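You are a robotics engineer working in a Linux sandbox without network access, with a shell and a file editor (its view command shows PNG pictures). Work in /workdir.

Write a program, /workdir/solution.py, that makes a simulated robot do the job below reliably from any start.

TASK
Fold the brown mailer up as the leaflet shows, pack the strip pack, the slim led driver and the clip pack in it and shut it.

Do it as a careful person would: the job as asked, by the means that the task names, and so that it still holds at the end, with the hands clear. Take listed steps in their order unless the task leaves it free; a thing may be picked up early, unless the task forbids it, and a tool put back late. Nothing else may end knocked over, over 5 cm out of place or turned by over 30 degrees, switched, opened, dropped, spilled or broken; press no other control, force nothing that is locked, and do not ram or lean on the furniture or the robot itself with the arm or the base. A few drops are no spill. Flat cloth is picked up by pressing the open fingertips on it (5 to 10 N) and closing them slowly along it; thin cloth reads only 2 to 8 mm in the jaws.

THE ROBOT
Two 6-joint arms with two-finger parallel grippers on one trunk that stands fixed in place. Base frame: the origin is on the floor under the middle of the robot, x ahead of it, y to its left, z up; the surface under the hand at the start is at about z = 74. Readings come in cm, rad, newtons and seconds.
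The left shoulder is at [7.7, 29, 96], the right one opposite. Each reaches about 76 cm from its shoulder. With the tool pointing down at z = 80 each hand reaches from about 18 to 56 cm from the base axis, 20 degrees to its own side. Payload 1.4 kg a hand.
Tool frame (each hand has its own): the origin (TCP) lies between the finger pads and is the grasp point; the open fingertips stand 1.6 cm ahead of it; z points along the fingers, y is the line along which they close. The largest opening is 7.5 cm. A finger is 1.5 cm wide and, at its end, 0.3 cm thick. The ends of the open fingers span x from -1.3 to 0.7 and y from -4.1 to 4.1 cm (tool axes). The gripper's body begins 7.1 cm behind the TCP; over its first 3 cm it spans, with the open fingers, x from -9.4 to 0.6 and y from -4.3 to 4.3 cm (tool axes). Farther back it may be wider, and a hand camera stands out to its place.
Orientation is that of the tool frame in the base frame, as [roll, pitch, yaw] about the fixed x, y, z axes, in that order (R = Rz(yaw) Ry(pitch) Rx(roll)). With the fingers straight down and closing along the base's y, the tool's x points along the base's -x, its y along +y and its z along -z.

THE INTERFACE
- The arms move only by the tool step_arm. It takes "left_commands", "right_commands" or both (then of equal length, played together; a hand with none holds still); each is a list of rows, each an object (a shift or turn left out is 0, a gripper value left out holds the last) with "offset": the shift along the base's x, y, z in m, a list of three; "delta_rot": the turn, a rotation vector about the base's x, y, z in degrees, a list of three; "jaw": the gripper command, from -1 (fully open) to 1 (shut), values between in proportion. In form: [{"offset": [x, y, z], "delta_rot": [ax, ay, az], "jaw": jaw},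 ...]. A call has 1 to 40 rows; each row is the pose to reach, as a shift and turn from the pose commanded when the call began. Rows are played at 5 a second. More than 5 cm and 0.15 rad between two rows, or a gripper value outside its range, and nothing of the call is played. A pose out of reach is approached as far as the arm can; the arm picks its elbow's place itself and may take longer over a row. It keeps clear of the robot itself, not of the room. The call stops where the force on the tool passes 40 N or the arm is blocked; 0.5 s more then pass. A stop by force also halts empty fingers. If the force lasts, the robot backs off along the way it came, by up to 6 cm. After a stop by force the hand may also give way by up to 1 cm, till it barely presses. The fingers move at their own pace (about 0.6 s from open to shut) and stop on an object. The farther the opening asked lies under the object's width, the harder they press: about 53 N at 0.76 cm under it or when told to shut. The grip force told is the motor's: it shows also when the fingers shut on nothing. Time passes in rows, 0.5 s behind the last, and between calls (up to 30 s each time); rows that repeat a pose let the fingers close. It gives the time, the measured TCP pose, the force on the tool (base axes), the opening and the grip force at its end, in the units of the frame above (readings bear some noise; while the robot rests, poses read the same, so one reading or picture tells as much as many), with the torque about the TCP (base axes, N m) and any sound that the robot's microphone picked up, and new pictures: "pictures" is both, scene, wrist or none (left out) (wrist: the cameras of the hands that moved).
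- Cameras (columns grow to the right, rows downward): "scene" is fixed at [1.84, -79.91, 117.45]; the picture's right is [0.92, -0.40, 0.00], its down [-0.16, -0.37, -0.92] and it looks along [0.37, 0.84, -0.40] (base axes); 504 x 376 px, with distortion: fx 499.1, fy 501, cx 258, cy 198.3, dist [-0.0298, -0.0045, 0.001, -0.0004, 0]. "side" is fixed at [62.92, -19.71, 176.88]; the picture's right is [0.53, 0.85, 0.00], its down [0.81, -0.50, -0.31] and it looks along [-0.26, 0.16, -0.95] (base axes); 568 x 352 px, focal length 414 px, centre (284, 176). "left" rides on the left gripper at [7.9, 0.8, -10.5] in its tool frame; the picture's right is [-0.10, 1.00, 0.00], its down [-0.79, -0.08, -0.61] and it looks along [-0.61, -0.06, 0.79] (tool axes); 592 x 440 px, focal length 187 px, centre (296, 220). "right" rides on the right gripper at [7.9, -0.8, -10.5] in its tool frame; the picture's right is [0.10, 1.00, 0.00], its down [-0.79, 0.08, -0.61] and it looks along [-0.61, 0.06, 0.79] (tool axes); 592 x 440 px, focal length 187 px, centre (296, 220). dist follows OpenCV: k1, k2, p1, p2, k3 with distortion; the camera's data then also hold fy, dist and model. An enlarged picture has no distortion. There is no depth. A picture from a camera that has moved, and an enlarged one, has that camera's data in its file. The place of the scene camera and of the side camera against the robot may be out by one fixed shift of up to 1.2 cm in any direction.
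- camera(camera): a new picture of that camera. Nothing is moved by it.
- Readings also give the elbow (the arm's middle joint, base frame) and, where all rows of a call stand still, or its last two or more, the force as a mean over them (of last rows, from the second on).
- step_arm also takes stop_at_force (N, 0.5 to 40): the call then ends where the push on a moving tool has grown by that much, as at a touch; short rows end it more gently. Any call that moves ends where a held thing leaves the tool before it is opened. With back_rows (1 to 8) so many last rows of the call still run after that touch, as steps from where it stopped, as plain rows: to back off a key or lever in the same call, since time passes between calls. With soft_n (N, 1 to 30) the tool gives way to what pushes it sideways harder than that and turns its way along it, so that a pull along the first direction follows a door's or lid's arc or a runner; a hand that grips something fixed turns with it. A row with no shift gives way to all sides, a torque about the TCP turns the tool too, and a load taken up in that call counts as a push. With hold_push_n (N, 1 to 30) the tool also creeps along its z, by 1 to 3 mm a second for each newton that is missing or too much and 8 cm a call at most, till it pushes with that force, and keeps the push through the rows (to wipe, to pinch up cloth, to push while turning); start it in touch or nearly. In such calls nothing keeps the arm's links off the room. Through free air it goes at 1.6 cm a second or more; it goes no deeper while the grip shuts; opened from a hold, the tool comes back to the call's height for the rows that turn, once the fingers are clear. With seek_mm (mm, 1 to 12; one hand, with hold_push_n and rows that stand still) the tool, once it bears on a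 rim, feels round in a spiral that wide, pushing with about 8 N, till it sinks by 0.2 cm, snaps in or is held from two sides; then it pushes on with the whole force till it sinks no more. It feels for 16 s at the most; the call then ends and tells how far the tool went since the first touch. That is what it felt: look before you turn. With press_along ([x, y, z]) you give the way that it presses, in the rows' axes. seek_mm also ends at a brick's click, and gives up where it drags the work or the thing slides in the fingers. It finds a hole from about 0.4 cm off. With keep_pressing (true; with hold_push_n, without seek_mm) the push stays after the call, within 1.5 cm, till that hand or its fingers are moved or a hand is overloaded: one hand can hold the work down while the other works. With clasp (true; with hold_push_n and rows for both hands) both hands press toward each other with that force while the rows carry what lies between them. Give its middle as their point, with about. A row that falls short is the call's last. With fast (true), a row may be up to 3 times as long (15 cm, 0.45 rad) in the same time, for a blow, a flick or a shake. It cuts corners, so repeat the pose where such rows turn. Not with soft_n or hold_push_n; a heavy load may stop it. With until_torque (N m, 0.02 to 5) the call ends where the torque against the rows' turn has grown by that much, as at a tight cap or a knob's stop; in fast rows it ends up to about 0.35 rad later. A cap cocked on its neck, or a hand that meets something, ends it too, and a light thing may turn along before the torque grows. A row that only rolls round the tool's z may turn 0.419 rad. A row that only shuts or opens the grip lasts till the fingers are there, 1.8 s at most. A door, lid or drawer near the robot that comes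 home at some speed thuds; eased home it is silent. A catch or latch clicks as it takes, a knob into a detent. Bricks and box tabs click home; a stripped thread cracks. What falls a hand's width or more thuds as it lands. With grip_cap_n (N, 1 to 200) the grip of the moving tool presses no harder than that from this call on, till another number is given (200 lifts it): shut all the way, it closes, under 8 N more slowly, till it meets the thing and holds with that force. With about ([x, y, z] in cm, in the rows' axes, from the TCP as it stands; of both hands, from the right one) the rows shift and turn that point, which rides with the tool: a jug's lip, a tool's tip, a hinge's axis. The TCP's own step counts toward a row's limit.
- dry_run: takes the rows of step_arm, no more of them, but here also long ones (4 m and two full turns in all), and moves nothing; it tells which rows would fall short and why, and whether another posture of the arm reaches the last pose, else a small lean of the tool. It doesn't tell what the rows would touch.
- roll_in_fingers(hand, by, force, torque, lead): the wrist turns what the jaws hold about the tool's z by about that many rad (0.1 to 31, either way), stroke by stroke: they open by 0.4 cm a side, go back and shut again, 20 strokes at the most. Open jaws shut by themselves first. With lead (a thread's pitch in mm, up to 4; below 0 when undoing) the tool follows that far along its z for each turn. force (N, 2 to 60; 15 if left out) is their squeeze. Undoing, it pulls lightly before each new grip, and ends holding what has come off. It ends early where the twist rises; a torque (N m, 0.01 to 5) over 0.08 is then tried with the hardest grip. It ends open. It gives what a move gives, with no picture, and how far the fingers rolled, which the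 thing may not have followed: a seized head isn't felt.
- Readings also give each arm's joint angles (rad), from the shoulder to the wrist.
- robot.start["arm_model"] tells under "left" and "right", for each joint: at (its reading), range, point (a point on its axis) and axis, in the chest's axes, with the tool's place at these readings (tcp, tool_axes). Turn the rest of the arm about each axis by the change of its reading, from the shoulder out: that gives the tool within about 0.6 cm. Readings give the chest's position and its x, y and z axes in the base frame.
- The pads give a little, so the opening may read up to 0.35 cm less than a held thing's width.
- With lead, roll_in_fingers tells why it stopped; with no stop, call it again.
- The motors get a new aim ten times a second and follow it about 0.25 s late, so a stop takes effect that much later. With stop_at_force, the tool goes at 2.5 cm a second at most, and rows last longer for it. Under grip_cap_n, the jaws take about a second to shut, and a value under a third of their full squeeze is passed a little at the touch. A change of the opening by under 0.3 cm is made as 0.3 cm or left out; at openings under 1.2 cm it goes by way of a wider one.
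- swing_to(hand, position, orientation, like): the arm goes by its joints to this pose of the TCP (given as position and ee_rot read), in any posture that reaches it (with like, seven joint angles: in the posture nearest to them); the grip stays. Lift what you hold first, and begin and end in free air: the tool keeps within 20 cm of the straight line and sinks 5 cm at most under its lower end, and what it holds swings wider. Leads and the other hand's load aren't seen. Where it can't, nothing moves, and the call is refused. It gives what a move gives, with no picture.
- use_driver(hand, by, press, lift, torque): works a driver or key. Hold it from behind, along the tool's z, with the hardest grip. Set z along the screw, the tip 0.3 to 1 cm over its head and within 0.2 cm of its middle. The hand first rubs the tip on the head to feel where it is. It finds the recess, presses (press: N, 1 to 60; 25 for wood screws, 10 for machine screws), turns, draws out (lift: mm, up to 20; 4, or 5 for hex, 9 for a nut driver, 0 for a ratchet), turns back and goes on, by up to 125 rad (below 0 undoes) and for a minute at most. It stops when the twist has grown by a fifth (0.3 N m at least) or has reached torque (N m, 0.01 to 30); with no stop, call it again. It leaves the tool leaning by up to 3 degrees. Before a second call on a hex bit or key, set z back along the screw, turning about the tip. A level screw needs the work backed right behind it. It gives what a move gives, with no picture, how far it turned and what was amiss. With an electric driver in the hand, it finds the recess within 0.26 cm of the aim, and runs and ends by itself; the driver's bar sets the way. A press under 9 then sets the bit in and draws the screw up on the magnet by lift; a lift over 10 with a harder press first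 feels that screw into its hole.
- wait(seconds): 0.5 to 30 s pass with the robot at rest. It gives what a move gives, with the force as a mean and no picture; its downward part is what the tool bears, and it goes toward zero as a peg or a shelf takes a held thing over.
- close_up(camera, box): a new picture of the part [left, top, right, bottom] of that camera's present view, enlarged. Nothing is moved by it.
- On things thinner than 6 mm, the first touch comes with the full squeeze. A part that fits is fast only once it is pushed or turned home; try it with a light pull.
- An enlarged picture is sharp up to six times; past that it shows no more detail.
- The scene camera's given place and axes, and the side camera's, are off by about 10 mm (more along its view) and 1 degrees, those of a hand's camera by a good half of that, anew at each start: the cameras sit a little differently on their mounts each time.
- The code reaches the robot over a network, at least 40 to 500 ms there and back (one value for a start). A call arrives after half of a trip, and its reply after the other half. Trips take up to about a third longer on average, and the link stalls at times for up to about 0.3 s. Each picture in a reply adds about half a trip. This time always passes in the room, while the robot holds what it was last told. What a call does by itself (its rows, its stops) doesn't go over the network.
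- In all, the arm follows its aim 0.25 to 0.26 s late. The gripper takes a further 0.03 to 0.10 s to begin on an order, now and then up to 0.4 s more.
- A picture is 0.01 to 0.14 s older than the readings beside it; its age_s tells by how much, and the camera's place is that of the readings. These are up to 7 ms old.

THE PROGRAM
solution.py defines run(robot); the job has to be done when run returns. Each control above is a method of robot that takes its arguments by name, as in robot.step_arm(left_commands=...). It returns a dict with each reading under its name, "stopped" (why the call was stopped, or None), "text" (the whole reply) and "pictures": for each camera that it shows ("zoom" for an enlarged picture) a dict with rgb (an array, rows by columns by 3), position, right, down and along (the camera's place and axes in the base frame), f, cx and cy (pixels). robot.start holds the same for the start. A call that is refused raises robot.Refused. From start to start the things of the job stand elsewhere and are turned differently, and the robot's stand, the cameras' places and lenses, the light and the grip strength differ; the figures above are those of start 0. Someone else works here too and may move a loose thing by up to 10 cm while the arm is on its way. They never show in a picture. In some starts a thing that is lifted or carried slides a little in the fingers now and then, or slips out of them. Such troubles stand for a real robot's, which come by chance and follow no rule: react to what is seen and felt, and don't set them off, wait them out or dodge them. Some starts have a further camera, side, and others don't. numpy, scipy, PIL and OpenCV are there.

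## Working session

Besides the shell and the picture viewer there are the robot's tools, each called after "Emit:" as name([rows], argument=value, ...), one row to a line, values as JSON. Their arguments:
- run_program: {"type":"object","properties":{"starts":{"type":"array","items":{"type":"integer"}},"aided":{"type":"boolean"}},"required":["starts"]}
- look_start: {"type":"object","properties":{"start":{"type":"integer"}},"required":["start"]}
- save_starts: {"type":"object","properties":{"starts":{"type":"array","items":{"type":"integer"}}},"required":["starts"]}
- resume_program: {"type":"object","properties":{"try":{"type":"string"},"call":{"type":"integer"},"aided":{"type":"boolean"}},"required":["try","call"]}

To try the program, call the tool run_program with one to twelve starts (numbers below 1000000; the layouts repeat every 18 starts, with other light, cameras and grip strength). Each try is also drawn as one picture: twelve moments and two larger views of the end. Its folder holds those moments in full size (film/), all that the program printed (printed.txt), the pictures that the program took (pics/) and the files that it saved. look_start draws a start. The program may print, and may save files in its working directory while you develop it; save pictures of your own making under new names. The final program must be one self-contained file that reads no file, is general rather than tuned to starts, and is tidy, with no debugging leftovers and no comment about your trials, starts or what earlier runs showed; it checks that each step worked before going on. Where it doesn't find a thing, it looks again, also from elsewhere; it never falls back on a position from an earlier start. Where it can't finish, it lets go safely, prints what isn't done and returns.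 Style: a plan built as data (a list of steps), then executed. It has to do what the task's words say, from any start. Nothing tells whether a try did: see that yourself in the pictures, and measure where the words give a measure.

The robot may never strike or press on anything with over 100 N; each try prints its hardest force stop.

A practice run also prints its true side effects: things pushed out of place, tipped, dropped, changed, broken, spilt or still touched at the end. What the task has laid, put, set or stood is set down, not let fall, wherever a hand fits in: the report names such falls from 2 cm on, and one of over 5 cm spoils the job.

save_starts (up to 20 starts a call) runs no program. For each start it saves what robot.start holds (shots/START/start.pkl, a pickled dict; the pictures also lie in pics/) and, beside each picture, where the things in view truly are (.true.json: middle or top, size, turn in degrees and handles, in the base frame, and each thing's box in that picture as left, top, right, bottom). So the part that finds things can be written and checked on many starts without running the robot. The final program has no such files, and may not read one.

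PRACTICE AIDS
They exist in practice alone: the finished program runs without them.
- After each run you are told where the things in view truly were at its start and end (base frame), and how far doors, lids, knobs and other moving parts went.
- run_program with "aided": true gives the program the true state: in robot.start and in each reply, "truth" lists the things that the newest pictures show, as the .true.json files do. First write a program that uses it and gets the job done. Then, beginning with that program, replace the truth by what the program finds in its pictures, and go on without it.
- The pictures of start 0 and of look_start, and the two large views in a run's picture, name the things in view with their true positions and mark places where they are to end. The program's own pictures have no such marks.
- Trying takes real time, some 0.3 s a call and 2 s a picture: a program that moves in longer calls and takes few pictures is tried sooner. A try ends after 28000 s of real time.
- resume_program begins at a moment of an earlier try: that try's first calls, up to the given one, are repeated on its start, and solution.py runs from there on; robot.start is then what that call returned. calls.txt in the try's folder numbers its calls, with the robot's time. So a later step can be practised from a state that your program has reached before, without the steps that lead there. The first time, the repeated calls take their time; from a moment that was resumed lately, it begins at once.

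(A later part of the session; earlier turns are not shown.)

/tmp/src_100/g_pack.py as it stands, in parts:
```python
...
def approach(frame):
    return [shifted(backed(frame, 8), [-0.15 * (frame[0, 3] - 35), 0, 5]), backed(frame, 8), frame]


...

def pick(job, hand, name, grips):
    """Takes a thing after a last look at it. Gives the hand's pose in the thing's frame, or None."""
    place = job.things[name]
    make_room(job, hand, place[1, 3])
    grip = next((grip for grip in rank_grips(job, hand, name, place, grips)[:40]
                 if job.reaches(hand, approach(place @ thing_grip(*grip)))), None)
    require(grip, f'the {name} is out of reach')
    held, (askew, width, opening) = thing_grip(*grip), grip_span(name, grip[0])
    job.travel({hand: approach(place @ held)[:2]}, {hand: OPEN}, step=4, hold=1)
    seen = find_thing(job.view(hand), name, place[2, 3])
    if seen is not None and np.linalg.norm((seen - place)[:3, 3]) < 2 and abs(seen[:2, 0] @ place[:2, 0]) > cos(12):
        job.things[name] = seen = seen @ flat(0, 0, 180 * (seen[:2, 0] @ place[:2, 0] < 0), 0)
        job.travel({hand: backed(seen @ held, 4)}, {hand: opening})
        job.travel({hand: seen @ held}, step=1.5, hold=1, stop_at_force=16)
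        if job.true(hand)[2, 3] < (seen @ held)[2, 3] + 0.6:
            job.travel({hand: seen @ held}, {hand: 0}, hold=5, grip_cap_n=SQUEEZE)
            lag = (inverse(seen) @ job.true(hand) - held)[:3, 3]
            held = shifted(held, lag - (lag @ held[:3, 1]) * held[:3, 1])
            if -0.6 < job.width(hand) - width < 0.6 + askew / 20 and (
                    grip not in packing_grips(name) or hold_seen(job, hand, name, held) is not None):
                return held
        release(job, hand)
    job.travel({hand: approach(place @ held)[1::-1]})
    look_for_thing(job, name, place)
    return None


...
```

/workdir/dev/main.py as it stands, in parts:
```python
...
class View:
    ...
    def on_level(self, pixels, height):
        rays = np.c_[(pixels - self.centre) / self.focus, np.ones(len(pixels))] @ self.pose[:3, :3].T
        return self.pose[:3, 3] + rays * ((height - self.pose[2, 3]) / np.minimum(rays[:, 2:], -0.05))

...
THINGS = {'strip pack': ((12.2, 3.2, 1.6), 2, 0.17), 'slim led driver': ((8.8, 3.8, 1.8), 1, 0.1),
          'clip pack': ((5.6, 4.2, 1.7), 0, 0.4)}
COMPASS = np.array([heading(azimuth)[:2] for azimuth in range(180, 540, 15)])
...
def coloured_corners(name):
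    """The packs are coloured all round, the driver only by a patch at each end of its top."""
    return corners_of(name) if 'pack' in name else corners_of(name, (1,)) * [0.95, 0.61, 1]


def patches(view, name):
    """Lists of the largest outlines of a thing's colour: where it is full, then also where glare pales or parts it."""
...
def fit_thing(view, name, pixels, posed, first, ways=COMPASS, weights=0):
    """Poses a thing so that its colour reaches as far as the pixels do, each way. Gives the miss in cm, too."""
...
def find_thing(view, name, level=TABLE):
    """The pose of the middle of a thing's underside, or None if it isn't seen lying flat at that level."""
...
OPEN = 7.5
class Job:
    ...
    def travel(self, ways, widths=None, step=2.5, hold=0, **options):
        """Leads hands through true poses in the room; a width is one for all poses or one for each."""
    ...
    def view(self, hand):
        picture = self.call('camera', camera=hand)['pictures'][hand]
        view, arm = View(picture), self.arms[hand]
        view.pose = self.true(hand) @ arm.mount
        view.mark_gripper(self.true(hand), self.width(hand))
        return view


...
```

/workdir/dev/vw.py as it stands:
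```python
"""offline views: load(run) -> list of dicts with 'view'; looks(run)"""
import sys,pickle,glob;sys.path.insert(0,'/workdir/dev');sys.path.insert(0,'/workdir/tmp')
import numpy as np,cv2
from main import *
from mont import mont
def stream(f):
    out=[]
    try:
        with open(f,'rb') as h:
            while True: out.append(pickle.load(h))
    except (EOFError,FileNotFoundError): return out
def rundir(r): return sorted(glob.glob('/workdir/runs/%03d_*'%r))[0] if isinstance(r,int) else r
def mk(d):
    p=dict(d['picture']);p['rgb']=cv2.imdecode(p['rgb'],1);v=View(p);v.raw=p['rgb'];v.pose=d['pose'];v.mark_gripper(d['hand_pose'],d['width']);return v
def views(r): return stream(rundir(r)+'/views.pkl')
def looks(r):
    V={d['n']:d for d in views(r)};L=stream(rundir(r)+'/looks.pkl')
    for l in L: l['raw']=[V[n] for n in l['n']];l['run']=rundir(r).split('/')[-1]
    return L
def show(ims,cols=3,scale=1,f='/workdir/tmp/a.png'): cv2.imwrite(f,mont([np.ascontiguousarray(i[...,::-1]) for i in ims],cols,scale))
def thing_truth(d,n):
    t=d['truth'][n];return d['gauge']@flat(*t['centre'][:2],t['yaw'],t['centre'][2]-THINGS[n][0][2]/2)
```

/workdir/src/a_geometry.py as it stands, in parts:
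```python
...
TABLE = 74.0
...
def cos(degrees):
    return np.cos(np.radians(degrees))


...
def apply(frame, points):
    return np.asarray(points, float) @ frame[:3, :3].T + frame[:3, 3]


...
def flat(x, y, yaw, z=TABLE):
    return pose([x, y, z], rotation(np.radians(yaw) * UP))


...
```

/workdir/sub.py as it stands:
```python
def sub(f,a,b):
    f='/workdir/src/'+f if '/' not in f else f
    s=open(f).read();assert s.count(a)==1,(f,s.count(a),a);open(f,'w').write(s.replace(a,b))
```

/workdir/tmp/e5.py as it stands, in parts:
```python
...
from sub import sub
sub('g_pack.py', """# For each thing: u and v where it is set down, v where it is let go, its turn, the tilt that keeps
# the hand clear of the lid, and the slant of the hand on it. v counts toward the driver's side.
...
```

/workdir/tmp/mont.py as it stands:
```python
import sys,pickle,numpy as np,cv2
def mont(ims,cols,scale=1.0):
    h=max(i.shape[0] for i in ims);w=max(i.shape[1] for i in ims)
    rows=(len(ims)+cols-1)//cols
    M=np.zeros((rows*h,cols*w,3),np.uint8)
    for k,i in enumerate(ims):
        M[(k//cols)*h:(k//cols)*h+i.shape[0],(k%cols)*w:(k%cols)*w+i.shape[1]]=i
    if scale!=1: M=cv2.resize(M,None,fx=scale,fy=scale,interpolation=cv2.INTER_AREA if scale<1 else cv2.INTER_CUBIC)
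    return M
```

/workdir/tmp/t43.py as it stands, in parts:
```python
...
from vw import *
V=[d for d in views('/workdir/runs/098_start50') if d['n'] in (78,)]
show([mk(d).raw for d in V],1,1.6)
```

```bash
cd /workdir && cat > tmp/t44.py <<'E'
import sys;sys.path.insert(0,'/workdir/dev')
from vw import *
name='clip pack'
V=[d for r in ('098_start50','097_start50','103_start68') for d in views('/workdir/runs/'+r) if d['title'].startswith('set the clip') and np.linalg.norm((thing_truth(d,name)-d['pose'])[:3,3])<24]
for d in V:
    v=mk(d); T=thing_truth(d,name); size=np.ptp(coloured_corners(name), axis=0)
    c=v.pixels(apply(T,[[0,0,1]]))
    for k,outlines in enumerate(patches(v,name)):
        near=[o for o in outlines if np.linalg.norm(o.mean(0)-c,axis=1).min()<20]
        print(d['n'],k,len(outlines),[len(o) for o in near],end=' ')
        for pair in combinations_with_replacement(near,2):
            pixels=np.concatenate(pair); top=v.on_level(pixels,TABLE+1.7)
            middle, sides, yaw = cv2.minAreaRect(top[:, :2].astype(np.float32))
            m,s=min((fit_thing(v, name, pixels, lambda at: flat(*at, TABLE), [*middle, yaw + turn]) for turn in (0,90)),key=lambda f:f[0])
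            print(np.round(sides,1),round(m,2),np.round(s[:2]-T[:2,3],1),end=' ')
        print()
E
python3 tmp/t44.py
```

```text
78 0 1 [120] [2.9 5.4] 0.76 [0.7 0.1] 
78 1 2 [146] [6.7 5.6] 0.34 [0.9 0.7] 
78 2 10 [152] [7.2 5.6] 0.26 [0.9 0.6] 
78 3 7 [148] [6.8 5.6] 0.31 [0.9 0.7] 
88 0 1 [125] [2.8 5.4] 0.82 [ 0.7 -0. ] 
88 1 2 [152] [6.3 5.6] 0.37 [0.9 0.6] 
88 2 10 [171] [6.6 5.8] 0.13 [0.8 0.5] 
88 3 6 [164] [6.7 5.7] 0.2 [0.9 0.5] 
78 0 1 [128] [3.5 5.5] 0.7 [0.5 0.5] 
78 1 2 [146] [6.3 5.7] 0.36 [0.8 0.5] 
78 2 9 [158] [7.  5.7] 0.23 [0.8 0.5] 
78 3 6 [152] [6.7 5.7] 0.29 [0.8 0.5] 
88 0 1 [125] [2.8 5.4] 0.8 [ 0.6 -0.1] 
88 1 2 [149] [5.9 5.6] 0.4 [0.8 0.5] 
88 2 7 [175] [6.9 5.7] 0.07 [0.8 0.5] 
88 3 3 [166] [6.5 5.7] 0.15 [0.8 0.5] 
78 0 1 [120] [2.7 5.3] 0.87 [0.5 0.3] 
78 1 2 [153] [6.4 5.6] 0.35 [0.7 0.5] 
78 2 7 [170] [6.8 5.7] 0.1 [0.7 0.5] 
78 3 3 [165] [6.8 5.7] 0.13 [0.7 0.5] 
```

```bash
cd /workdir && python3 - <<'E'
from sub import sub
sub('g_pack.py','''def pick(job, hand, name, grips):
    """Takes a thing after a last look at it. Gives the hand's pose in the thing's frame, or None."""
''','''def last_look(job, hand, name, way):
    """Where a thing is seen from the nearest pose of the way to it; None if that isn't about where it was."""
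    place, seen = job.things[name], None
    for frame in way:
        job.travel({hand: frame}, {hand: OPEN}, step=4, hold=1)
        found = find_thing(job.view(hand), name, place[2, 3])
        seen = seen if found is None else found @ flat(0, 0, 180 * (found[:2, 0] @ place[:2, 0] < 0), 0)
    if seen is None or np.linalg.norm((seen - place)[:3, 3]) > 2 or seen[:2, 0] @ place[:2, 0] < cos(12):
        return None
    return seen


def pick(job, hand, name, grips):
    """Takes a thing after a last look at it. Gives the hand's pose in the thing's frame, or None."""
''')
sub('g_pack.py','''    job.travel({hand: approach(place @ held)[:2]}, {hand: OPEN}, step=4, hold=1)
    seen = find_thing(job.view(hand), name, place[2, 3])
    if seen is not None and np.linalg.norm((seen - place)[:3, 3]) < 2 and abs(seen[:2, 0] @ place[:2, 0]) > cos(12):
        job.things[name] = seen = seen @ flat(0, 0, 180 * (seen[:2, 0] @ place[:2, 0] < 0), 0)
''','''    seen = last_look(job, hand, name, approach(place @ held)[:2])
    if seen is not None:
        job.things[name] = seen
''')
E
python3 build.py; cat src/a_geometry.py | sed -n 28,230p; cat src/d_setup.py
```

```text
# ---------------------------------------------------------------------------------- geometry

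def sin(degrees):
    return np.sin(np.radians(degrees))


def cos(degrees):
    return np.cos(np.radians(degrees))


def unit(vector):
    return np.asarray(vector, float) / np.linalg.norm(vector)


def rotation(vector):
    return cv2.Rodrigues(np.asarray(vector, float))[0]


def rotation_vector(matrix):
    return Rotation.from_matrix(matrix).as_rotvec()


def pose(position=(0, 0, 0), axes=np.eye(3)):
    result = np.eye(4)
    result[:3, :3], result[:3, 3] = axes, position
    return result


def inverse(frame):
    return pose(-frame[:3, :3].T @ frame[:3, 3], frame[:3, :3].T)


def apply(frame, points):
    return np.asarray(points, float) @ frame[:3, :3].T + frame[:3, 3]


def hinge(point, axis, degrees):
    turn = rotation(np.radians(degrees) * np.asarray(axis, float))
    return pose(point - turn @ point, turn)


def twist(six):
    return pose(six[:3], rotation(six[3:6]))


def flat(x, y, yaw, z=TABLE):
    return pose([x, y, z], rotation(np.radians(yaw) * UP))


def yaw_of(frame):
    return np.degrees(np.arctan2(frame[1, 0], frame[0, 0]))


def shifted(frame, shift):
    return pose(frame[:3, 3] + shift, frame[:3, :3])


def backed(frame, distance):
    """The pose that lies back along the fingers."""
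    return frame @ pose([0, 0, -distance])


def blend(first, last, share):
    turn = rotation(share * rotation_vector(last[:3, :3] @ first[:3, :3].T))
    return pose(first[:3, 3] + share * (last[:3, 3] - first[:3, 3]), turn @ first[:3, :3])


def mirrored(hand, frame):
    mirror = np.diag([1, SIDE[hand], 1, 1])
    return mirror @ frame @ mirror


def heading(azimuth):
    return np.array([cos(azimuth), sin(azimuth), 0])


def lean(azimuth, tilt):
    """The direction that is tilted from straight down toward an azimuth."""
    return sin(tilt) * heading(azimuth) - cos(tilt) * UP


FINGER_END = (0.08, 0, 1.6)
TCP = (0, 0, 0)
# The outer corners of a hand's camera, of its fingers' rail and of its wrist.
HULL = np.array([(x, sign * y, z) for sign in (-1, 1) for x, y, z in (
    (9.6, 2, -13.3), (9.6, 2, -10.6), (-9.4, 4.4, -6.4), (0.6, 4.4, -6.4), (-8, 4, -19), (-0.8, 4, -19))])


def hand_gap(frame, width, points):
    """The least distance between a hand that is opened so wide and the points."""
    points = apply(inverse(frame), points)
    points[:, 1] = np.abs(points[:, 1])
    blocks = [((-9.4, 0, -20), (0.6, 4.4, -6.4)), ((0, 0, -13.3), (9.6, 2, -10.6))]
    blocks += [((x, width / 2, back), (0.6, width / 2 + thick, front)) for x, thick, back, front in (
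        (-1.2, 0.4, 0.6, 1.6), (-2.7, 0.65, -1, 0.6), (-5.2, 1.8, -3.6, -1), (-9.4, 2.5, -6.4, -3.6))]
    return min(np.linalg.norm(points - np.clip(points, *block), axis=1).min(initial=9) for block in blocks)


def tool(point, along, camera_side, part=FINGER_END):
    """The tool pose that has the given part of the tool at the point."""
    z = unit(along)
    x = unit(camera_side - (camera_side @ z) * z)
    axes = np.stack([x, np.cross(z, x), z], 1)
    return pose(point - axes @ part, axes)


# -------------------------------------------------------------------------------------- arms

class Arm:
    """An arm's kinematics, with the errors that set its true poses apart from its readings."""

    LOW = np.array([-2.583, -1.535, 0.035, -1.535, 0.035, -2.059])
    HIGH = np.array([3.019, 2.059, 3.054, 1.535, 3.106, 2.059])
    SQUARE = np.array([0, 0, np.pi / 2, 0, np.pi / 2, 0])
    STIFFNESS = np.array([33000, 34000, 32000, 1500, 1400, 1050])  # N cm per rad
    # Spread of the errors: the arm's foot (6), its joints (6), its camera's mount (6).
    SPREAD = np.r_[1.5, 1, 0.6, [0.012] * 3, [0.015] * 3, [0.06] * 3, 0.6, 0.6, 0.9, [0.012] * 3]

    def __init__(self, hand, mount):
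        self.sign = sign = SIDE[hand]
        self.points = np.array([[x, 30 * sign, z] for x, z in (
            (6, 92), (8, 96), (8, 122.4), (32.5, 128.4), (39.9, 128.4), (43.43, 128.4))])
        self.axes = np.array([-sign * UP, V, V, V, sign * UP, -sign * U])
        self.stretched = tool([56.53, 30 * sign, 124], U, -UP, TCP)
        self.given_mount = mount
        self.set_errors(np.zeros(18))

    def set_errors(self, errors):
        self.errors = errors
        self.foot = pose(self.points[0]) @ twist(errors[:6]) @ pose(-self.points[0])
        self.mount = self.given_mount @ twist(errors[12:])

    def chain(self, joints):
        """The tool pose, and each joint's point and axis."""
        frame, points, axes = np.eye(4), [], []
        for point, axis, turn in zip(self.points, self.axes, joints - self.SQUARE):
            points.append(apply(frame, point))
            axes.append(frame[:3, :3] @ axis)
            frame = frame @ hinge(point, axis, np.degrees(turn))
        return frame @ self.stretched, np.array(points), np.array(axes)

    def joints(self, frame):
        """The joint angles for a tool pose, whatever their range."""
        x, z = frame[:3, 0], frame[:3, 2]
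        wrist = frame[:3, 3] - 16.63 * z - 4.4 * x - [6, 30 * self.sign, 96]
        azimuth = np.arctan2(wrist[1], wrist[0])
        out = heading(np.degrees(azimuth))
        yaw = np.arcsin(np.clip(z @ np.cross(UP, out), -1, 1))
        pitch = (np.arctan2(-z[2], z @ out) + 1.5) % (2 * np.pi) - 1.5
        reach, height = wrist @ out - 2 - 7.4 * np.cos(pitch), wrist[2] + 7.4 * np.sin(pitch)
        upper, fore, span = 26.4, np.hypot(24.5, 6), np.hypot(reach, height)
        if not 3 < span < upper + fore:
            raise Trouble('a place is out of reach')
        shoulder = np.arctan2(reach, height) - np.arccos(
            (upper ** 2 + span ** 2 - fore ** 2) / (2 * upper * span))
        elbow = np.pi + np.arctan2(6, 24.5) - np.arccos(
            (upper ** 2 + fore ** 2 - span ** 2) / (2 * upper * fore))
        unrolled = -np.sin(pitch) * out - np.cos(pitch) * UP
        roll = np.arctan2(np.cross(unrolled, x) @ z, unrolled @ x)
        return np.array([-self.sign * azimuth, shoulder, elbow, pitch - shoulder - elbow + np.pi / 2,
                         np.pi / 2 + self.sign * yaw, -self.sign * roll])

    def true_at(self, joints):
        return self.foot @ self.chain(joints + self.errors[6:12])[0]

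    def true(self, read):
        return self.true_at(self.joints(read))

    def joints_for(self, true):
        return self.joints(inverse(self.foot) @ true) - self.errors[6:12]

    def told(self, true):
        return self.chain(self.joints_for(true))[0]

    def margin(self, true):
        """How far a pose keeps the joints from their ends and the hand from the trunk; below 0 it is out of reach."""
        try:
            joints = self.joints_for(true)
        except Trouble:
            return -1.0
        off_trunk = np.linalg.norm(np.maximum(np.abs(apply(self.chain(joints)[0], HULL)) - TRUNK, 0), axis=1).min()
        return min(*(joints - self.LOW), *(self.HIGH - joints), (off_trunk - 1.5) / 10)

    def sprung(self, frame, force, part):
        """The aim at which the soft joints make a part of the tool exert a force at this pose."""
        joints = self.joints(frame)
        _, points, axes = self.chain(joints)
        torques = np.cross(axes, apply(frame, part) - points) @ force
        return self.chain(joints + torques / self.STIFFNESS)[0]

    def between(self, first, last, share):
        """A pose on the straight way; wide turns follow the joints so as to stay in their range."""
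        result = blend(first, last, share)
        if np.linalg.norm(rotation_vector(last[:3, :3] @ first[:3, :3].T)) > 0.5:
            joints = (1 - share) * self.joints(first) + share * self.joints(last)
            result[:3, :3] = self.chain(joints)[0][:3, :3]
        return result


# ---------------------------------------------------------- finding the blank, calibrating

# From the middle of the blank: ahead, outward, up; azimuth and tilt of the fingers; roll.
CALIBRATION_POSES = ((0, 14, 16, 0, 10, 0), (6, 12, 9, -50, 35, 60), (-2, 17, 7, -80, 40, -50),
                     (8, 14, 14, -20, 25, -60), (2, 13, 8, -10, 5, 60), (10, 17, 11, -60, 45, 10),
                     (0, 10, 6, -40, 20, -10))


def look_for_blank(job):
    for x, y in ((34, 14), (42, 22), (30, 26)):
        job.travel({hand: mirrored(hand, tool([x, y, TABLE + 22], -UP, -U)) for hand in SIDE},
                   dict.fromkeys(SIDE, OPEN), step=4, hold=1)
        job.place, score = find_blank([job.view(hand) for hand in SIDE])
        if score > 0.45:
            return
    raise Trouble('the blank was not found')


def typical(samples, near=0.008):
    """The sample that most others lie near to."""
    return min(samples, key=lambda one: sum(min(np.abs(one - other).max(), near) for other in samples))


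def solve_errors(job, cameras, fingertips):
    """Fits both arms' errors and the blank's place to the camera poses and fingertips that were seen."""
    start = job.place

    def misses(state):
        job.place = start @ flat(*state[36:], 0)
        for arm, errors in zip(job.arms.values(), state[:36].reshape(2, 18)):
            arm.set_errors(errors)
        views = []
        for arm, joints, camera, weight in cameras:
            error = inverse(job.place @ camera) @ arm.true_at(joints) @ arm.mount
            views.append(weight @ np.r_[error[:3, 3], rotation_vector(error[:3, :3])])
        return views

    def costs(state):
        terms = [miss / (1 + miss @ miss / 40) ** 0.25 for miss in misses(state)]
        for hand, rays in fingertips.items():
            corners = np.add(FINGER_CORNER, job.width(hand) / 2 * V) * [[1, -1, 1], [1, 1, 1]]
            tips = apply(inverse(job.arms[hand].mount), corners)
            terms.append((tips[:, :2] / tips[:, 2:] - typical(rays)).ravel() / 0.0006)
        return np.concatenate(terms + [state / np.r_[Arm.SPREAD, Arm.SPREAD, 10, 10, 30]])

    first = np.concatenate([arm.errors for arm in job.arms.values()] + [np.zeros(3)])
    return np.linalg.norm(np.reshape(misses(least_squares(costs, first, max_nfev=8).x), (-1, 6)), axis=1)


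def calibrate(job):
    """Views of the flat blank from many postures tell where hands and cameras truly are."""
    for _ in range(3):
        look_for_blank(job)
        middle = flat(np.clip(job.place[0, 3], 33, 40), job.place[1, 3] / 2, 0)
        cameras, fingertips = [], {}
        for u, v, z, azimuth, tilt, roll in CALIBRATION_POSES:
            axes = hinge(np.zeros(3), heading(azimuth - 90), tilt) @ flat(0, 0, roll, 0) @ tool(UP, -UP, -U)
            job.travel({hand: middle @ mirrored(hand, pose([u, v, z], axes[:3, :3])) for hand in SIDE}, step=4, hold=2)
            for hand, arm in job.arms.items():
                view = job.view(hand)
                fit = Fit([view], job.place, job.angles, dict.fromkeys(PANELS, 0.01), 0.001, (1.5, 0.07))
                if fit.matches > 100 and fit.support > 0.6:
                    doubt = np.linalg.inv(fit.information[-6:, -6:]) + np.diag(np.repeat([0.05, 0.003], 3) ** 2)
                    cameras.append((arm, arm.joints(job.read(hand)), inverse(job.place) @ fit.cameras[0],
                                    np.linalg.cholesky(np.linalg.inv(doubt)).T))
                tips = find_fingertips(view, job.true(hand), job.width(hand))
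                if tips is not None:
                    fingertips.setdefault(hand, []).append((tips - view.centre) / view.focus)
            misses = solve_errors(job, cameras, fingertips)
        if np.sum(misses < 8) >= 12:
            return
    raise Trouble('the views of the blank did not agree')
```

Emit:
run_program(starts=[69,70,71,72,73,74,75,76,77,78], aided=true)

```text
start 69: the program ran to its end; ended at 894 s after 443 calls; force stops 0; side effects: none; picture: runs/105_start69/film.png
truly, at the start (base frame, cm): brown mailer middle [32.9, -2.9, 74.1], turned -103.0 degrees; strip pack middle [31.4, -38.5, 74.8], turned 74.0 degrees; brown mailer inside top [33.3, -3.0, 74.3], turned -103.0 degrees; slim led driver middle [28.6, 34.2, 74.9], turned 127.0 degrees; clip pack middle [53.6, 17.9, 74.8], turned 3.0 degrees; brown mailer right outer wall middle [29.9, -15.7, 74.1], turned to -0.0 degrees (shut 90.0, open 0.0); brown mailer right wall top middle [29.0, -19.3, 74.1], turned to 0.0 degrees (shut 90.0, open 0.0); brown mailer right inner wall middle [28.2, -22.8, 74.1], turned to 0.0 degrees (shut 90.0, open 0.0); brown mailer left front ear middle [26.9, 11.0, 74.1], turned to -0.0 degrees (shut 90.0, open 0.0); brown mailer right back ear middle [39.0, -16.8, 74.1], turned to 0.0 degrees (shut 90.0, open 0.0); brown mailer right front ear middle [21.2, -12.6, 74.1], turned to -0.0 degrees (shut 90.0, open 0.0); brown mailer front wall middle [24.0, -0.8, 74.1], turned to 0.0 degrees (shut 90.0, open 0.0); brown mailer left outer wall middle [36.0, 9.9, 74.1], turned to -0.0 degrees (shut 90.0, open 0.0); brown mailer left wall top middle [36.8, 13.5, 74.1], turned to 0.0 degrees (shut 90.0, open 0.0); brown mailer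 back wall middle [41.9, -5.0, 74.1], turned to -0.0 degrees (shut 90.0, open 0.0); brown mailer left inner wall middle [37.7, 17.1, 74.1], turned to 0.0 degrees (shut 90.0, open 0.0)
truly, at the end (base frame, cm): brown mailer middle [40.6, 0.5, 74.1], turned -87.0 degrees; strip pack middle [37.5, 0.3, 75.1], turned -86.0 degrees; brown mailer inside top [41.0, 0.5, 74.3], turned -87.0 degrees; slim led driver middle [43.8, 3.0, 75.2], turned 97.0 degrees; clip pack middle [43.0, -3.9, 75.1], turned 4.0 degrees; brown mailer right wall top middle [41.1, -9.0, 80.8], turned to 92.4 degrees (shut 90.0, open 0.0); brown mailer left wall top middle [40.0, 10.0, 80.8], turned to 92.8 degrees (shut 90.0, open 0.0); brown mailer right front ear middle [37.8, -9.2, 77.4], turned to 89.5 degrees (shut 90.0, open 0.0); brown mailer left front ear middle [36.7, 9.8, 77.4], turned to 89.5 degrees (shut 90.0, open 0.0); brown mailer right outer wall middle [41.1, -9.3, 77.5], turned to 89.6 degrees (shut 90.0, open 0.0); brown mailer right lid wing middle [41.1, -7.6, 78.2], turned to 103.1 degrees (shut 90.0, open 0.0); brown mailer left outer wall middle [40.0, 10.3, 77.5], turned to 89.6 degrees (shut 90.0, open 0.0); brown mailer right inner wall middle [41.1, -8.6, 77.5], turned to 86.9 degrees (shut 90.0, open 0.0); brown mailer left lid wing middle [40.2, 8.8, 78.2], turned to 100.3 degrees (shut 90.0, open 0.0); brown mailer left inner wall middle [40.1, 9.6, 77.5], turned to 86.6 degrees (shut 90.0, open 0.0); brown mailer right back ear middle [44.3, -8.8, 77.3], turned to 89.5 degrees (shut 90.0, open 0.0)
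truly, parts that move: brown mailer right outer wall turns from 90 (shut) to 0 (open) degrees: -0 at the start, -0.1 to 90.4 on the way, 89.6 at the end; brown mailer right wall top turns from 90 (shut) to 0 (open) degrees: 0 at the start, 0 to 99.4 on the way, 92.4 at the end; brown mailer right inner wall turns from 90 (shut) to 0 (open) degrees: 0 at the start, 0 to 101.3 on the way, 86.9 at the end; brown mailer left front ear turns from 90 (shut) to 0 (open) degrees: -0 at the start, -0 to 172 on the way, 89.5 at the end; brown mailer right back ear turns from 90 (shut) to 0 (open) degrees: 0 at the start, -79.2 to 172 on the way, 89.5 at the end; brown mailer right front ear turns from 90 (shut) to 0 (open) degrees: -0 at the start, -0 to 172 on the way, 89.5 at the end; brown mailer front wall turns from 90 (shut) to 0 (open) degrees: 0 at the start, 0 to 89.6 on the way, 89.2 at the end; brown mailer left outer wall turns from 90 (shut) to 0 (open) degrees: -0 at the start, -0 to 90.4 on the way, 89.6 at the end

start 70: the program ran to its end; ended at 680 s after 416 calls; force stops 0; side effects: none; picture: runs/105_start70/film.png
truly, at the start (base frame, cm): brown mailer middle [38.4, 3.6, 74.1], turned -115.0 degrees; strip pack middle [64.5, -26.9, 74.8], turned -106.0 degrees; brown mailer inside top [38.8, 3.5, 74.3], turned -115.0 degrees; slim led driver middle [44.9, 39.6, 74.9], turned 162.0 degrees; clip pack middle [62.3, 25.3, 74.8], turned 57.0 degrees; brown mailer left front ear middle [35.2, 18.5, 74.1], turned to -0.0 degrees (shut 90.0, open 0.0); brown mailer right front ear middle [25.0, -3.5, 74.1], turned to -0.0 degrees (shut 90.0, open 0.0); brown mailer right outer wall middle [32.8, -8.4, 74.1], turned to -0.0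 degrees (shut 90.0, open 0.0); brown mailer right wall top middle [31.3, -11.7, 74.1], turned to 0.0 degrees (shut 90.0, open 0.0); brown mailer right inner wall middle [29.8, -15.0, 74.1], turned to 0.0 degrees (shut 90.0, open 0.0); brown mailer left wall top middle [45.5, 18.9, 74.1], turned to 0.0 degrees (shut 90.0, open 0.0); brown mailer left outer wall middle [43.9, 15.6, 74.1], turned to -0.0 degrees (shut 90.0, open 0.0); brown mailer left inner wall middle [47.0, 22.2, 74.1], turned to 0.0 degrees (shut 90.0, open 0.0); brown mailer front wall middle [30.0, 7.5, 74.1], turned to 0.0 degrees (shut 90.0, open 0.0); brown mailer right back ear middle [41.6, -11.2, 74.1], turned to 0.0 degrees (shut 90.0, open 0.0); brown mailer back wall middle [46.8, -0.3, 74.1], turned to -0.0 degrees (shut 90.0, open 0.0)
truly, at the end (base frame, cm): brown mailer middle [41.6, -0.7, 74.1], turned -89.0 degrees; strip pack middle [38.7, -0.9, 75.1], turned 91.0 degrees; brown mailer inside top [42.0, -0.7, 74.3], turned -89.0 degrees; clip pack middle [43.9, -5.2, 75.1], turned -178.0 degrees; brown mailer left wall top middle [41.5, 8.8, 80.8], turned to 91.3 degrees (shut 90.0, open 0.0); brown mailer right wall top middle [41.8, -10.2, 80.8], turned to 91.2 degrees (shut 90.0, open 0.0); brown mailer left front ear middle [38.2, 8.7, 77.4], turned to 89.5 degrees (shut 90.0, open 0.0); brown mailer right front ear middle [38.5, -10.3, 77.4], turned to 89.5 degrees (shut 90.0, open 0.0); brown mailer left outer wall middle [41.5, 9.1, 77.5], turned to 89.6 degrees (shut 90.0, open 0.0); brown mailer right outer wall middle [41.8, -10.6, 77.5], turned to 89.6 degrees (shut 90.0, open 0.0); brown mailer left lid wing middle [41.6, 7.6, 78.2], turned to 98.9 degrees (shut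 90.0, open 0.0); brown mailer left inner wall middle [41.5, 8.4, 77.5], turned to 88.0 degrees (shut 90.0, open 0.0); brown mailer right lid wing middle [41.8, -8.9, 78.2], turned to 102.9 degrees (shut 90.0, open 0.0); brown mailer right inner wall middle [41.8, -9.9, 77.5], turned to 88.1 degrees (shut 90.0, open 0.0); brown mailer left back ear middle [44.7, 8.8, 77.3], turned to 89.5 degrees (shut 90.0, open 0.0); brown mailer lid middle [41.7, -0.7, 80.6], turned to 91.2 degrees (shut 90.0, open 0.0)
truly, parts that move: brown mailer left front ear turns from 90 (shut) to 0 (open) degrees: -0 at the start, -0 to 172 on the way, 89.5 at the end; brown mailer right front ear turns from 90 (shut) to 0 (open) degrees: -0 at the start, -0 to 172 on the way, 89.5 at the end; brown mailer right outer wall turns from 90 (shut) to 0 (open) degrees: -0 at the start, -0.1 to 90.4 on the way, 89.6 at the end; brown mailer right wall top turns from 90 (shut) to 0 (open) degrees: 0 at the start, 0 to 99.6 on the way, 91.2 at the end; brown mailer right inner wall turns from 90 (shut) to 0 (open) degrees: 0 at the start, 0 to 101.8 on the way, 88.1 at the end; brown mailer left wall top turns from 90 (shut) to 0 (open) degrees: 0 at the start, 0 to 99.6 on the way, 91.3 at the end; brown mailer left outer wall turns from 90 (shut) to 0 (open) degrees: -0 at the start, -0 to 90.4 on the way, 89.6 at the end; brown mailer left inner wall turns from 90 (shut) to 0 (open) degrees: 0 at the start, 0 to 110.1 on the way, 88 at the end

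start 71: the program ran to its end; ended at 892 s after 416 calls; force stops 0; side effects: none; picture: runs/105_start71/film.png
truly, at the start (base frame, cm): brown mailer middle [34.4, 8.9, 74.1], turned -122.0 degrees; strip pack middle [42.6, -25.0, 74.8], turned -41.0 degrees; brown mailer inside top [34.7, 8.7, 74.3], turned -122.0 degrees; slim led driver middle [37.8, 47.9, 74.9], turned 158.0 degrees; clip pack middle [35.7, 34.1, 74.8], turned -96.0 degrees; brown mailer right outer wall middle [27.4, -2.3, 74.1], turned to -0.0 degrees (shut 90.0, open 0.0); brown mailer right wall top middle [25.5, -5.5, 74.1], turned to 0.0 degrees (shut 90.0, open 0.0); brown mailer right inner wall middle [23.6, -8.6, 74.1], turned to 0.0 degrees (shut 90.0, open 0.0); brown mailer right front ear middle [20.2, 3.4, 74.1], turned to -0.0 degrees (shut 90.0, open 0.0); brown mailer right back ear middle [35.8, -6.2, 74.1], turned to 0.0 degrees (shut 90.0, open 0.0); brown mailer front wall middle [26.5, 13.7, 74.1], turned to 0.0 degrees (shut 90.0, open 0.0); brown mailer back wall middle [42.3, 4.1, 74.1], turned to -0.0 degrees (shut 90.0, open 0.0); brown mailer right lid wing middle [44.2, -10.2, 74.1], turned to 0.0 degrees (shut 90.0, open 0.0); brown mailer left front ear middle [32.9, 24.0, 74.1], turned to -0.0 degrees (shut 90.0, open 0.0); brown mailer lid middle [50.0, -0.7, 74.1], turned to -0.0 degrees (shut 90.0, open 0.0); brown mailer left outer wall middle [41.3, 20.2, 74.1], turned to -0.0 degrees (shut 90.0, open 0.0)
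truly, at the end (base frame, cm): brown mailer middle [39.7, -0.2, 74.1], turned -87.0 degrees; strip pack middle [36.6, -0.5, 75.1], turned 94.0 degrees; clip pack middle [42.8, -4.7, 75.1], turned -176.0 degrees; brown mailer left wall top middle [39.1, 9.3, 80.8], turned to 93.0 degrees (shut 90.0, open 0.0); brown mailer right wall top middle [40.2, -9.7, 80.8], turned to 91.9 degrees (shut 90.0, open 0.0); brown mailer right front ear middle [36.9, -9.9, 77.4], turned to 89.5 degrees (shut 90.0, open 0.0); brown mailer left front ear middle [35.8, 9.1, 77.4], turned to 89.5 degrees (shut 90.0, open 0.0); brown mailer left outer wall middle [39.1, 9.7, 77.5], turned to 89.6 degrees (shut 90.0, open 0.0); brown mailer right outer wall middle [40.2, -10.0, 77.5], turned to 89.6 degrees (shut 90.0, open 0.0); brown mailer left lid wing middle [39.3, 8.1, 78.2], turned to 100.5 degrees (shut 90.0, open 0.0); brown mailer right lid wing middle [40.2, -8.3, 78.2], turned to 103.0 degrees (shut 90.0, open 0.0); brown mailer left inner wall middle [39.1, 8.9, 77.5], turned to 86.4 degrees (shut 90.0, open 0.0); brown mailer right inner wall middle [40.2, -9.3, 77.5], turned to 87.5 degrees (shut 90.0, open 0.0); brown mailer left back ear middle [42.3, 9.5, 77.3], turned to 89.5 degrees (shut 90.0, open 0.0); brown mailer lid middle [39.7, -0.2, 80.6], turned to 91.2 degrees (shut 90.0, open 0.0); brown mailer front wall middle [33.7, -0.5, 77.5], turned to 89.2 degrees (shut 90.0, open 0.0)
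truly, parts that move: brown mailer right outer wall turns from 90 (shut) to 0 (open) degrees: -0 at the start, -0.1 to 90.4 on the way, 89.6 at the end; brown mailer right wall top turns from 90 (shut) to 0 (open) degrees: 0 at the start, 0 to 98.6 on the way, 91.9 at the end; brown mailer right inner wall turns from 90 (shut) to 0 (open) degrees: 0 at the start, 0 to 110.5 on the way, 87.5 at the end; brown mailer right front ear turns from 90 (shut) to 0 (open) degrees: -0 at the start, -0 to 172 on the way, 89.5 at the end; brown mailer right back ear turns from 90 (shut) to 0 (open) degrees: 0 at the start, -79 to 172 on the way, 89.5 at the end; brown mailer front wall turns from 90 (shut) to 0 (open) degrees: 0 at the start, 0 to 91.2 on the way, 89.2 at the end; brown mailer back wall turns from 90 (shut) to 0 (open) degrees: -0 at the start, -0 to 161.2 on the way, 91.1 at the end; brown mailer right lid wing turns from 90 (shut) to 0 (open) degrees: 0 at the start, 0 to 172 on the way, 103 at the end

start 72: the program ran to its end; ended at 695 s after 403 calls; force stops 0; side effects: none; picture: runs/105_start72/film.png
truly, at the start (base frame, cm): brown mailer middle [33.6, -1.9, 74.1], turned -111.0 degrees; strip pack middle [27.7, -34.5, 74.8], turned 35.0 degrees; brown mailer inside top [34.0, -2.0, 74.3], turned -111.0 degrees; slim led driver middle [47.9, 38.7, 74.9], turned -11.0 degrees; clip pack middle [51.9, 13.1, 74.8], turned -64.0 degrees; brown mailer left inner wall middle [40.8, 17.3, 74.1], turned to 0.0 degrees (shut 90.0, open 0.0); brown mailer left wall top middle [39.6, 13.9, 74.1], turned to 0.0 degrees (shut 90.0, open 0.0); brown mailer left front ear middle [29.3, 12.7, 74.1], turned to -0.0 degrees (shut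 90.0, open 0.0); brown mailer left outer wall middle [38.3, 10.5, 74.1], turned to -0.0 degrees (shut 90.0, open 0.0); brown mailer left back ear middle [46.4, 6.2, 74.1], turned to 0.0 degrees (shut 90.0, open 0.0); brown mailer right front ear middle [20.8, -10.0, 74.1], turned to -0.0 degrees (shut 90.0, open 0.0); brown mailer right outer wall middle [28.9, -14.2, 74.1], turned to -0.0 degrees (shut 90.0, open 0.0); brown mailer front wall middle [25.0, 1.4, 74.1], turned to 0.0 degrees (shut 90.0, open 0.0); brown mailer right wall top middle [27.6, -17.7, 74.1], turned to 0.0 degrees (shut 90.0, open 0.0); brown mailer right inner wall middle [26.3, -21.1, 74.1], turned to 0.0 degrees (shut 90.0, open 0.0); brown mailer right back ear middle [37.8, -16.4, 74.1], turned to 0.0 degrees (shut 90.0, open 0.0)
truly, at the end (base frame, cm): brown mailer middle [40.0, 0.1, 74.1], turned -89.0 degrees; strip pack middle [36.8, 0.0, 75.1], turned 91.0 degrees; brown mailer inside top [40.4, 0.1, 74.3], turned -89.0 degrees; slim led driver middle [43.3, 2.4, 75.2], turned -87.0 degrees; clip pack middle [42.5, -4.4, 75.1], turned 1.0 degrees; brown mailer right wall top middle [40.2, -9.5, 80.8], turned to 91.9 degrees (shut 90.0, open 0.0); brown mailer left wall top middle [39.8, 9.6, 80.8], turned to 91.8 degrees (shut 90.0, open 0.0); brown mailer right front ear middle [36.9, -9.5, 77.4], turned to 89.5 degrees (shut 90.0, open 0.0); brown mailer left front ear middle [36.5, 9.5, 77.4], turned to 89.5 degrees (shut 90.0, open 0.0); brown mailer right outer wall middle [40.2, -9.8, 77.5], turned to 89.6 degrees (shut 90.0, open 0.0); brown mailer left outer wall middle [39.8, 9.9, 77.5], turned to 89.6 degrees (shut 90.0, open 0.0); brown mailer right lid wing middle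 [40.2, -8.1, 78.2], turned to 102.9 degrees (shut 90.0, open 0.0); brown mailer right inner wall middle [40.2, -9.1, 77.5], turned to 87.5 degrees (shut 90.0, open 0.0); brown mailer left lid wing middle [39.9, 8.4, 78.2], turned to 99.1 degrees (shut 90.0, open 0.0); brown mailer left inner wall middle [39.8, 9.2, 77.5], turned to 87.5 degrees (shut 90.0, open 0.0); brown mailer left back ear middle [43.0, 9.6, 77.3], turned to 89.5 degrees (shut 90.0, open 0.0)
truly, parts that move: brown mailer left inner wall turns from 90 (shut) to 0 (open) degrees: 0 at the start, 0 to 109.1 on the way, 87.5 at the end; brown mailer left wall top turns from 90 (shut) to 0 (open) degrees: 0 at the start, 0 to 98.8 on the way, 91.8 at the end; brown mailer left front ear turns from 90 (shut) to 0 (open) degrees: -0 at the start, -0 to 172 on the way, 89.5 at the end; brown mailer left outer wall turns from 90 (shut) to 0 (open) degrees: -0 at the start, -0 to 90.4 on the way, 89.6 at the end; brown mailer left back ear turns from 90 (shut) to 0 (open) degrees: 0 at the start, -79.1 to 172 on the way, 89.5 at the end; brown mailer right front ear turns from 90 (shut) to 0 (open) degrees: -0 at the start, -0 to 172 on the way, 89.5 at the end; brown mailer right outer wall turns from 90 (shut) to 0 (open) degrees: -0 at the start, -0.1 to 90.4 on the way, 89.6 at the end; brown mailer front wall turns from 90 (shut) to 0 (open) degrees: 0 at the start, 0 to 89.7 on the way, 89.2 at the end

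start 73: the program ran to its end; ended at 675 s after 426 calls; force stops 0; side effects: none; picture: runs/105_start73/film.png
truly, at the start (base frame, cm): brown mailer middle [30.1, -14.0, 74.1], turned -104.0 degrees; strip pack middle [37.5, -46.3, 74.8], turned 55.0 degrees; brown mailer inside top [30.5, -14.1, 74.3], turned -104.0 degrees; slim led driver middle [35.8, 26.4, 74.9], turned -6.0 degrees; clip pack middle [61.2, 10.2, 74.8], turned 31.0 degrees; brown mailer left inner wall middle [35.0, 5.9, 74.1], turned to 0.0 degrees (shut 90.0, open 0.0); brown mailer left wall top middle [34.1, 2.4, 74.1], turned to 0.0 degrees (shut 90.0, open 0.0); brown mailer right back ear middle [36.1, -28.0, 74.1], turned to 0.0 degrees (shut 90.0, open 0.0); brown mailer back wall middle [39.1, -16.2, 74.1], turned to -0.0 degrees (shut 90.0, open 0.0); brown mailer right outer wall middle [27.0, -26.8, 74.1], turned to -0.0 degrees (shut 90.0, open 0.0); brown mailer left outer wall middle [33.2, -1.2, 74.1], turned to -0.0 degrees (shut 90.0, open 0.0); brown mailer left front ear middle [24.1, -0.1, 74.1], turned to -0.0 degrees (shut 90.0, open 0.0); brown mailer right wall top middle [26.1, -30.4, 74.1], turned to 0.0 degrees (shut 90.0, open 0.0); brown mailer right lid wing middle [45.3, -29.2, 74.1], turned to 0.0 degrees (shut 90.0, open 0.0); brown mailer lid middle [48.0, -18.4, 74.1], turned to -0.0 degrees (shut 90.0, open 0.0); brown mailer right inner wall middle [25.3, -34.0, 74.1], turned to 0.0 degrees (shut 90.0, open 0.0)
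truly, at the end (base frame, cm): brown mailer middle [39.9, 0.6, 74.1], turned -85.0 degrees; strip pack middle [37.0, 0.3, 75.1], turned 96.0 degrees; brown mailer inside top [40.3, 0.6, 74.3], turned -85.0 degrees; slim led driver middle [42.8, 3.2, 75.2], turned -83.0 degrees; clip pack middle [42.4, -3.7, 75.1], turned 5.0 degrees; brown mailer left wall top middle [39.1, 10.1, 80.8], turned to 92.7 degrees (shut 90.0, open 0.0); brown mailer right wall top middle [40.7, -8.9, 80.8], turned to 91.2 degrees (shut 90.0, open 0.0); brown mailer left front ear middle [35.8, 9.8, 77.4], turned to 89.5 degrees (shut 90.0, open 0.0); brown mailer right front ear middle [37.4, -9.2, 77.4], turned to 89.5 degrees (shut 90.0, open 0.0); brown mailer left outer wall middle [39.1, 10.4, 77.5], turned to 89.6 degrees (shut 90.0, open 0.0); brown mailer right outer wall middle [40.7, -9.2, 77.5], turned to 89.6 degrees (shut 90.0, open 0.0); brown mailer left lid wing middle [39.3, 8.9, 78.2], turned to 98.8 degrees (shut 90.0, open 0.0); brown mailer left inner wall middle [39.2, 9.7, 77.5], turned to 86.7 degrees (shut 90.0, open 0.0); brown mailer right lid wing middle [40.7, -7.5, 78.2], turned to 102.9 degrees (shut 90.0, open 0.0); brown mailer right inner wall middle [40.7, -8.5, 77.5], turned to 88.2 degrees (shut 90.0, open 0.0); brown mailer left back ear middle [42.3, 10.3, 77.3], turned to 89.5 degrees (shut 90.0, open 0.0)
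truly, parts that move: brown mailer left inner wall turns from 90 (shut) to 0 (open) degrees: 0 at the start, 0 to 109.5 on the way, 86.7 at the end; brown mailer left wall top turns from 90 (shut) to 0 (open) degrees: 0 at the start, 0 to 99.6 on the way, 92.7 at the end; brown mailer right back ear turns from 90 (shut) to 0 (open) degrees: 0 at the start, -79.8 to 172 on the way, 89.5 at the end; brown mailer back wall turns from 90 (shut) to 0 (open) degrees: -0 at the start, -0 to 161.7 on the way, 91.1 at the end; brown mailer right outer wall turns from 90 (shut) to 0 (open) degrees: -0 at the start, -0.1 to 90.4 on the way, 89.6 at the end; brown mailer left outer wall turns from 90 (shut) to 0 (open) degrees: -0 at the start, -0 to 90.4 on the way, 89.6 at the end; brown mailer left front ear turns from 90 (shut) to 0 (open) degrees: -0 at the start, -0 to 172 on the way, 89.5 at the end; brown mailer right wall top turns from 90 (shut) to 0 (open) degrees: 0 at the start, 0 to 99.5 on the way, 91.2 at the end

start 74: the program ran to its end; ended at 759 s after 399 calls; force stops 0; side effects: none; picture: runs/105_start74/film.png
truly, at the start (base frame, cm): brown mailer middle [36.3, 6.1, 74.1], turned -97.0 degrees; strip pack middle [26.1, -25.4, 74.8], turned -113.0 degrees; brown mailer inside top [36.7, 6.0, 74.3], turned -97.0 degrees; slim led driver middle [41.5, 39.9, 74.9], turned -89.0 degrees; clip pack middle [58.9, 34.8, 74.8], turned 174.0 degrees; brown mailer right front ear middle [25.9, -4.9, 74.1], turned to -0.0 degrees (shut 90.0, open 0.0); brown mailer right outer wall middle [34.8, -7.0, 74.1], turned to -0.0 degrees (shut 90.0, open 0.0); brown mailer right wall top middle [34.4, -10.7, 74.1], turned to 0.0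 degrees (shut 90.0, open 0.0); brown mailer right inner wall middle [34.0, -14.3, 74.1], turned to 0.0 degrees (shut 90.0, open 0.0); brown mailer front wall middle [27.2, 7.1, 74.1], turned to 0.0 degrees (shut 90.0, open 0.0); brown mailer right back ear middle [44.0, -7.0, 74.1], turned to 0.0 degrees (shut 90.0, open 0.0); brown mailer left front ear middle [28.7, 19.2, 74.1], turned to -0.0 degrees (shut 90.0, open 0.0); brown mailer left wall top middle [38.3, 22.9, 74.1], turned to 0.0 degrees (shut 90.0, open 0.0); brown mailer left inner wall middle [38.7, 26.5, 74.1], turned to 0.0 degrees (shut 90.0, open 0.0); brown mailer left outer wall middle [37.8, 19.2, 74.1], turned to -0.0 degrees (shut 90.0, open 0.0); brown mailer back wall middle [45.5, 5.0, 74.1], turned to -0.0 degrees (shut 90.0, open 0.0)
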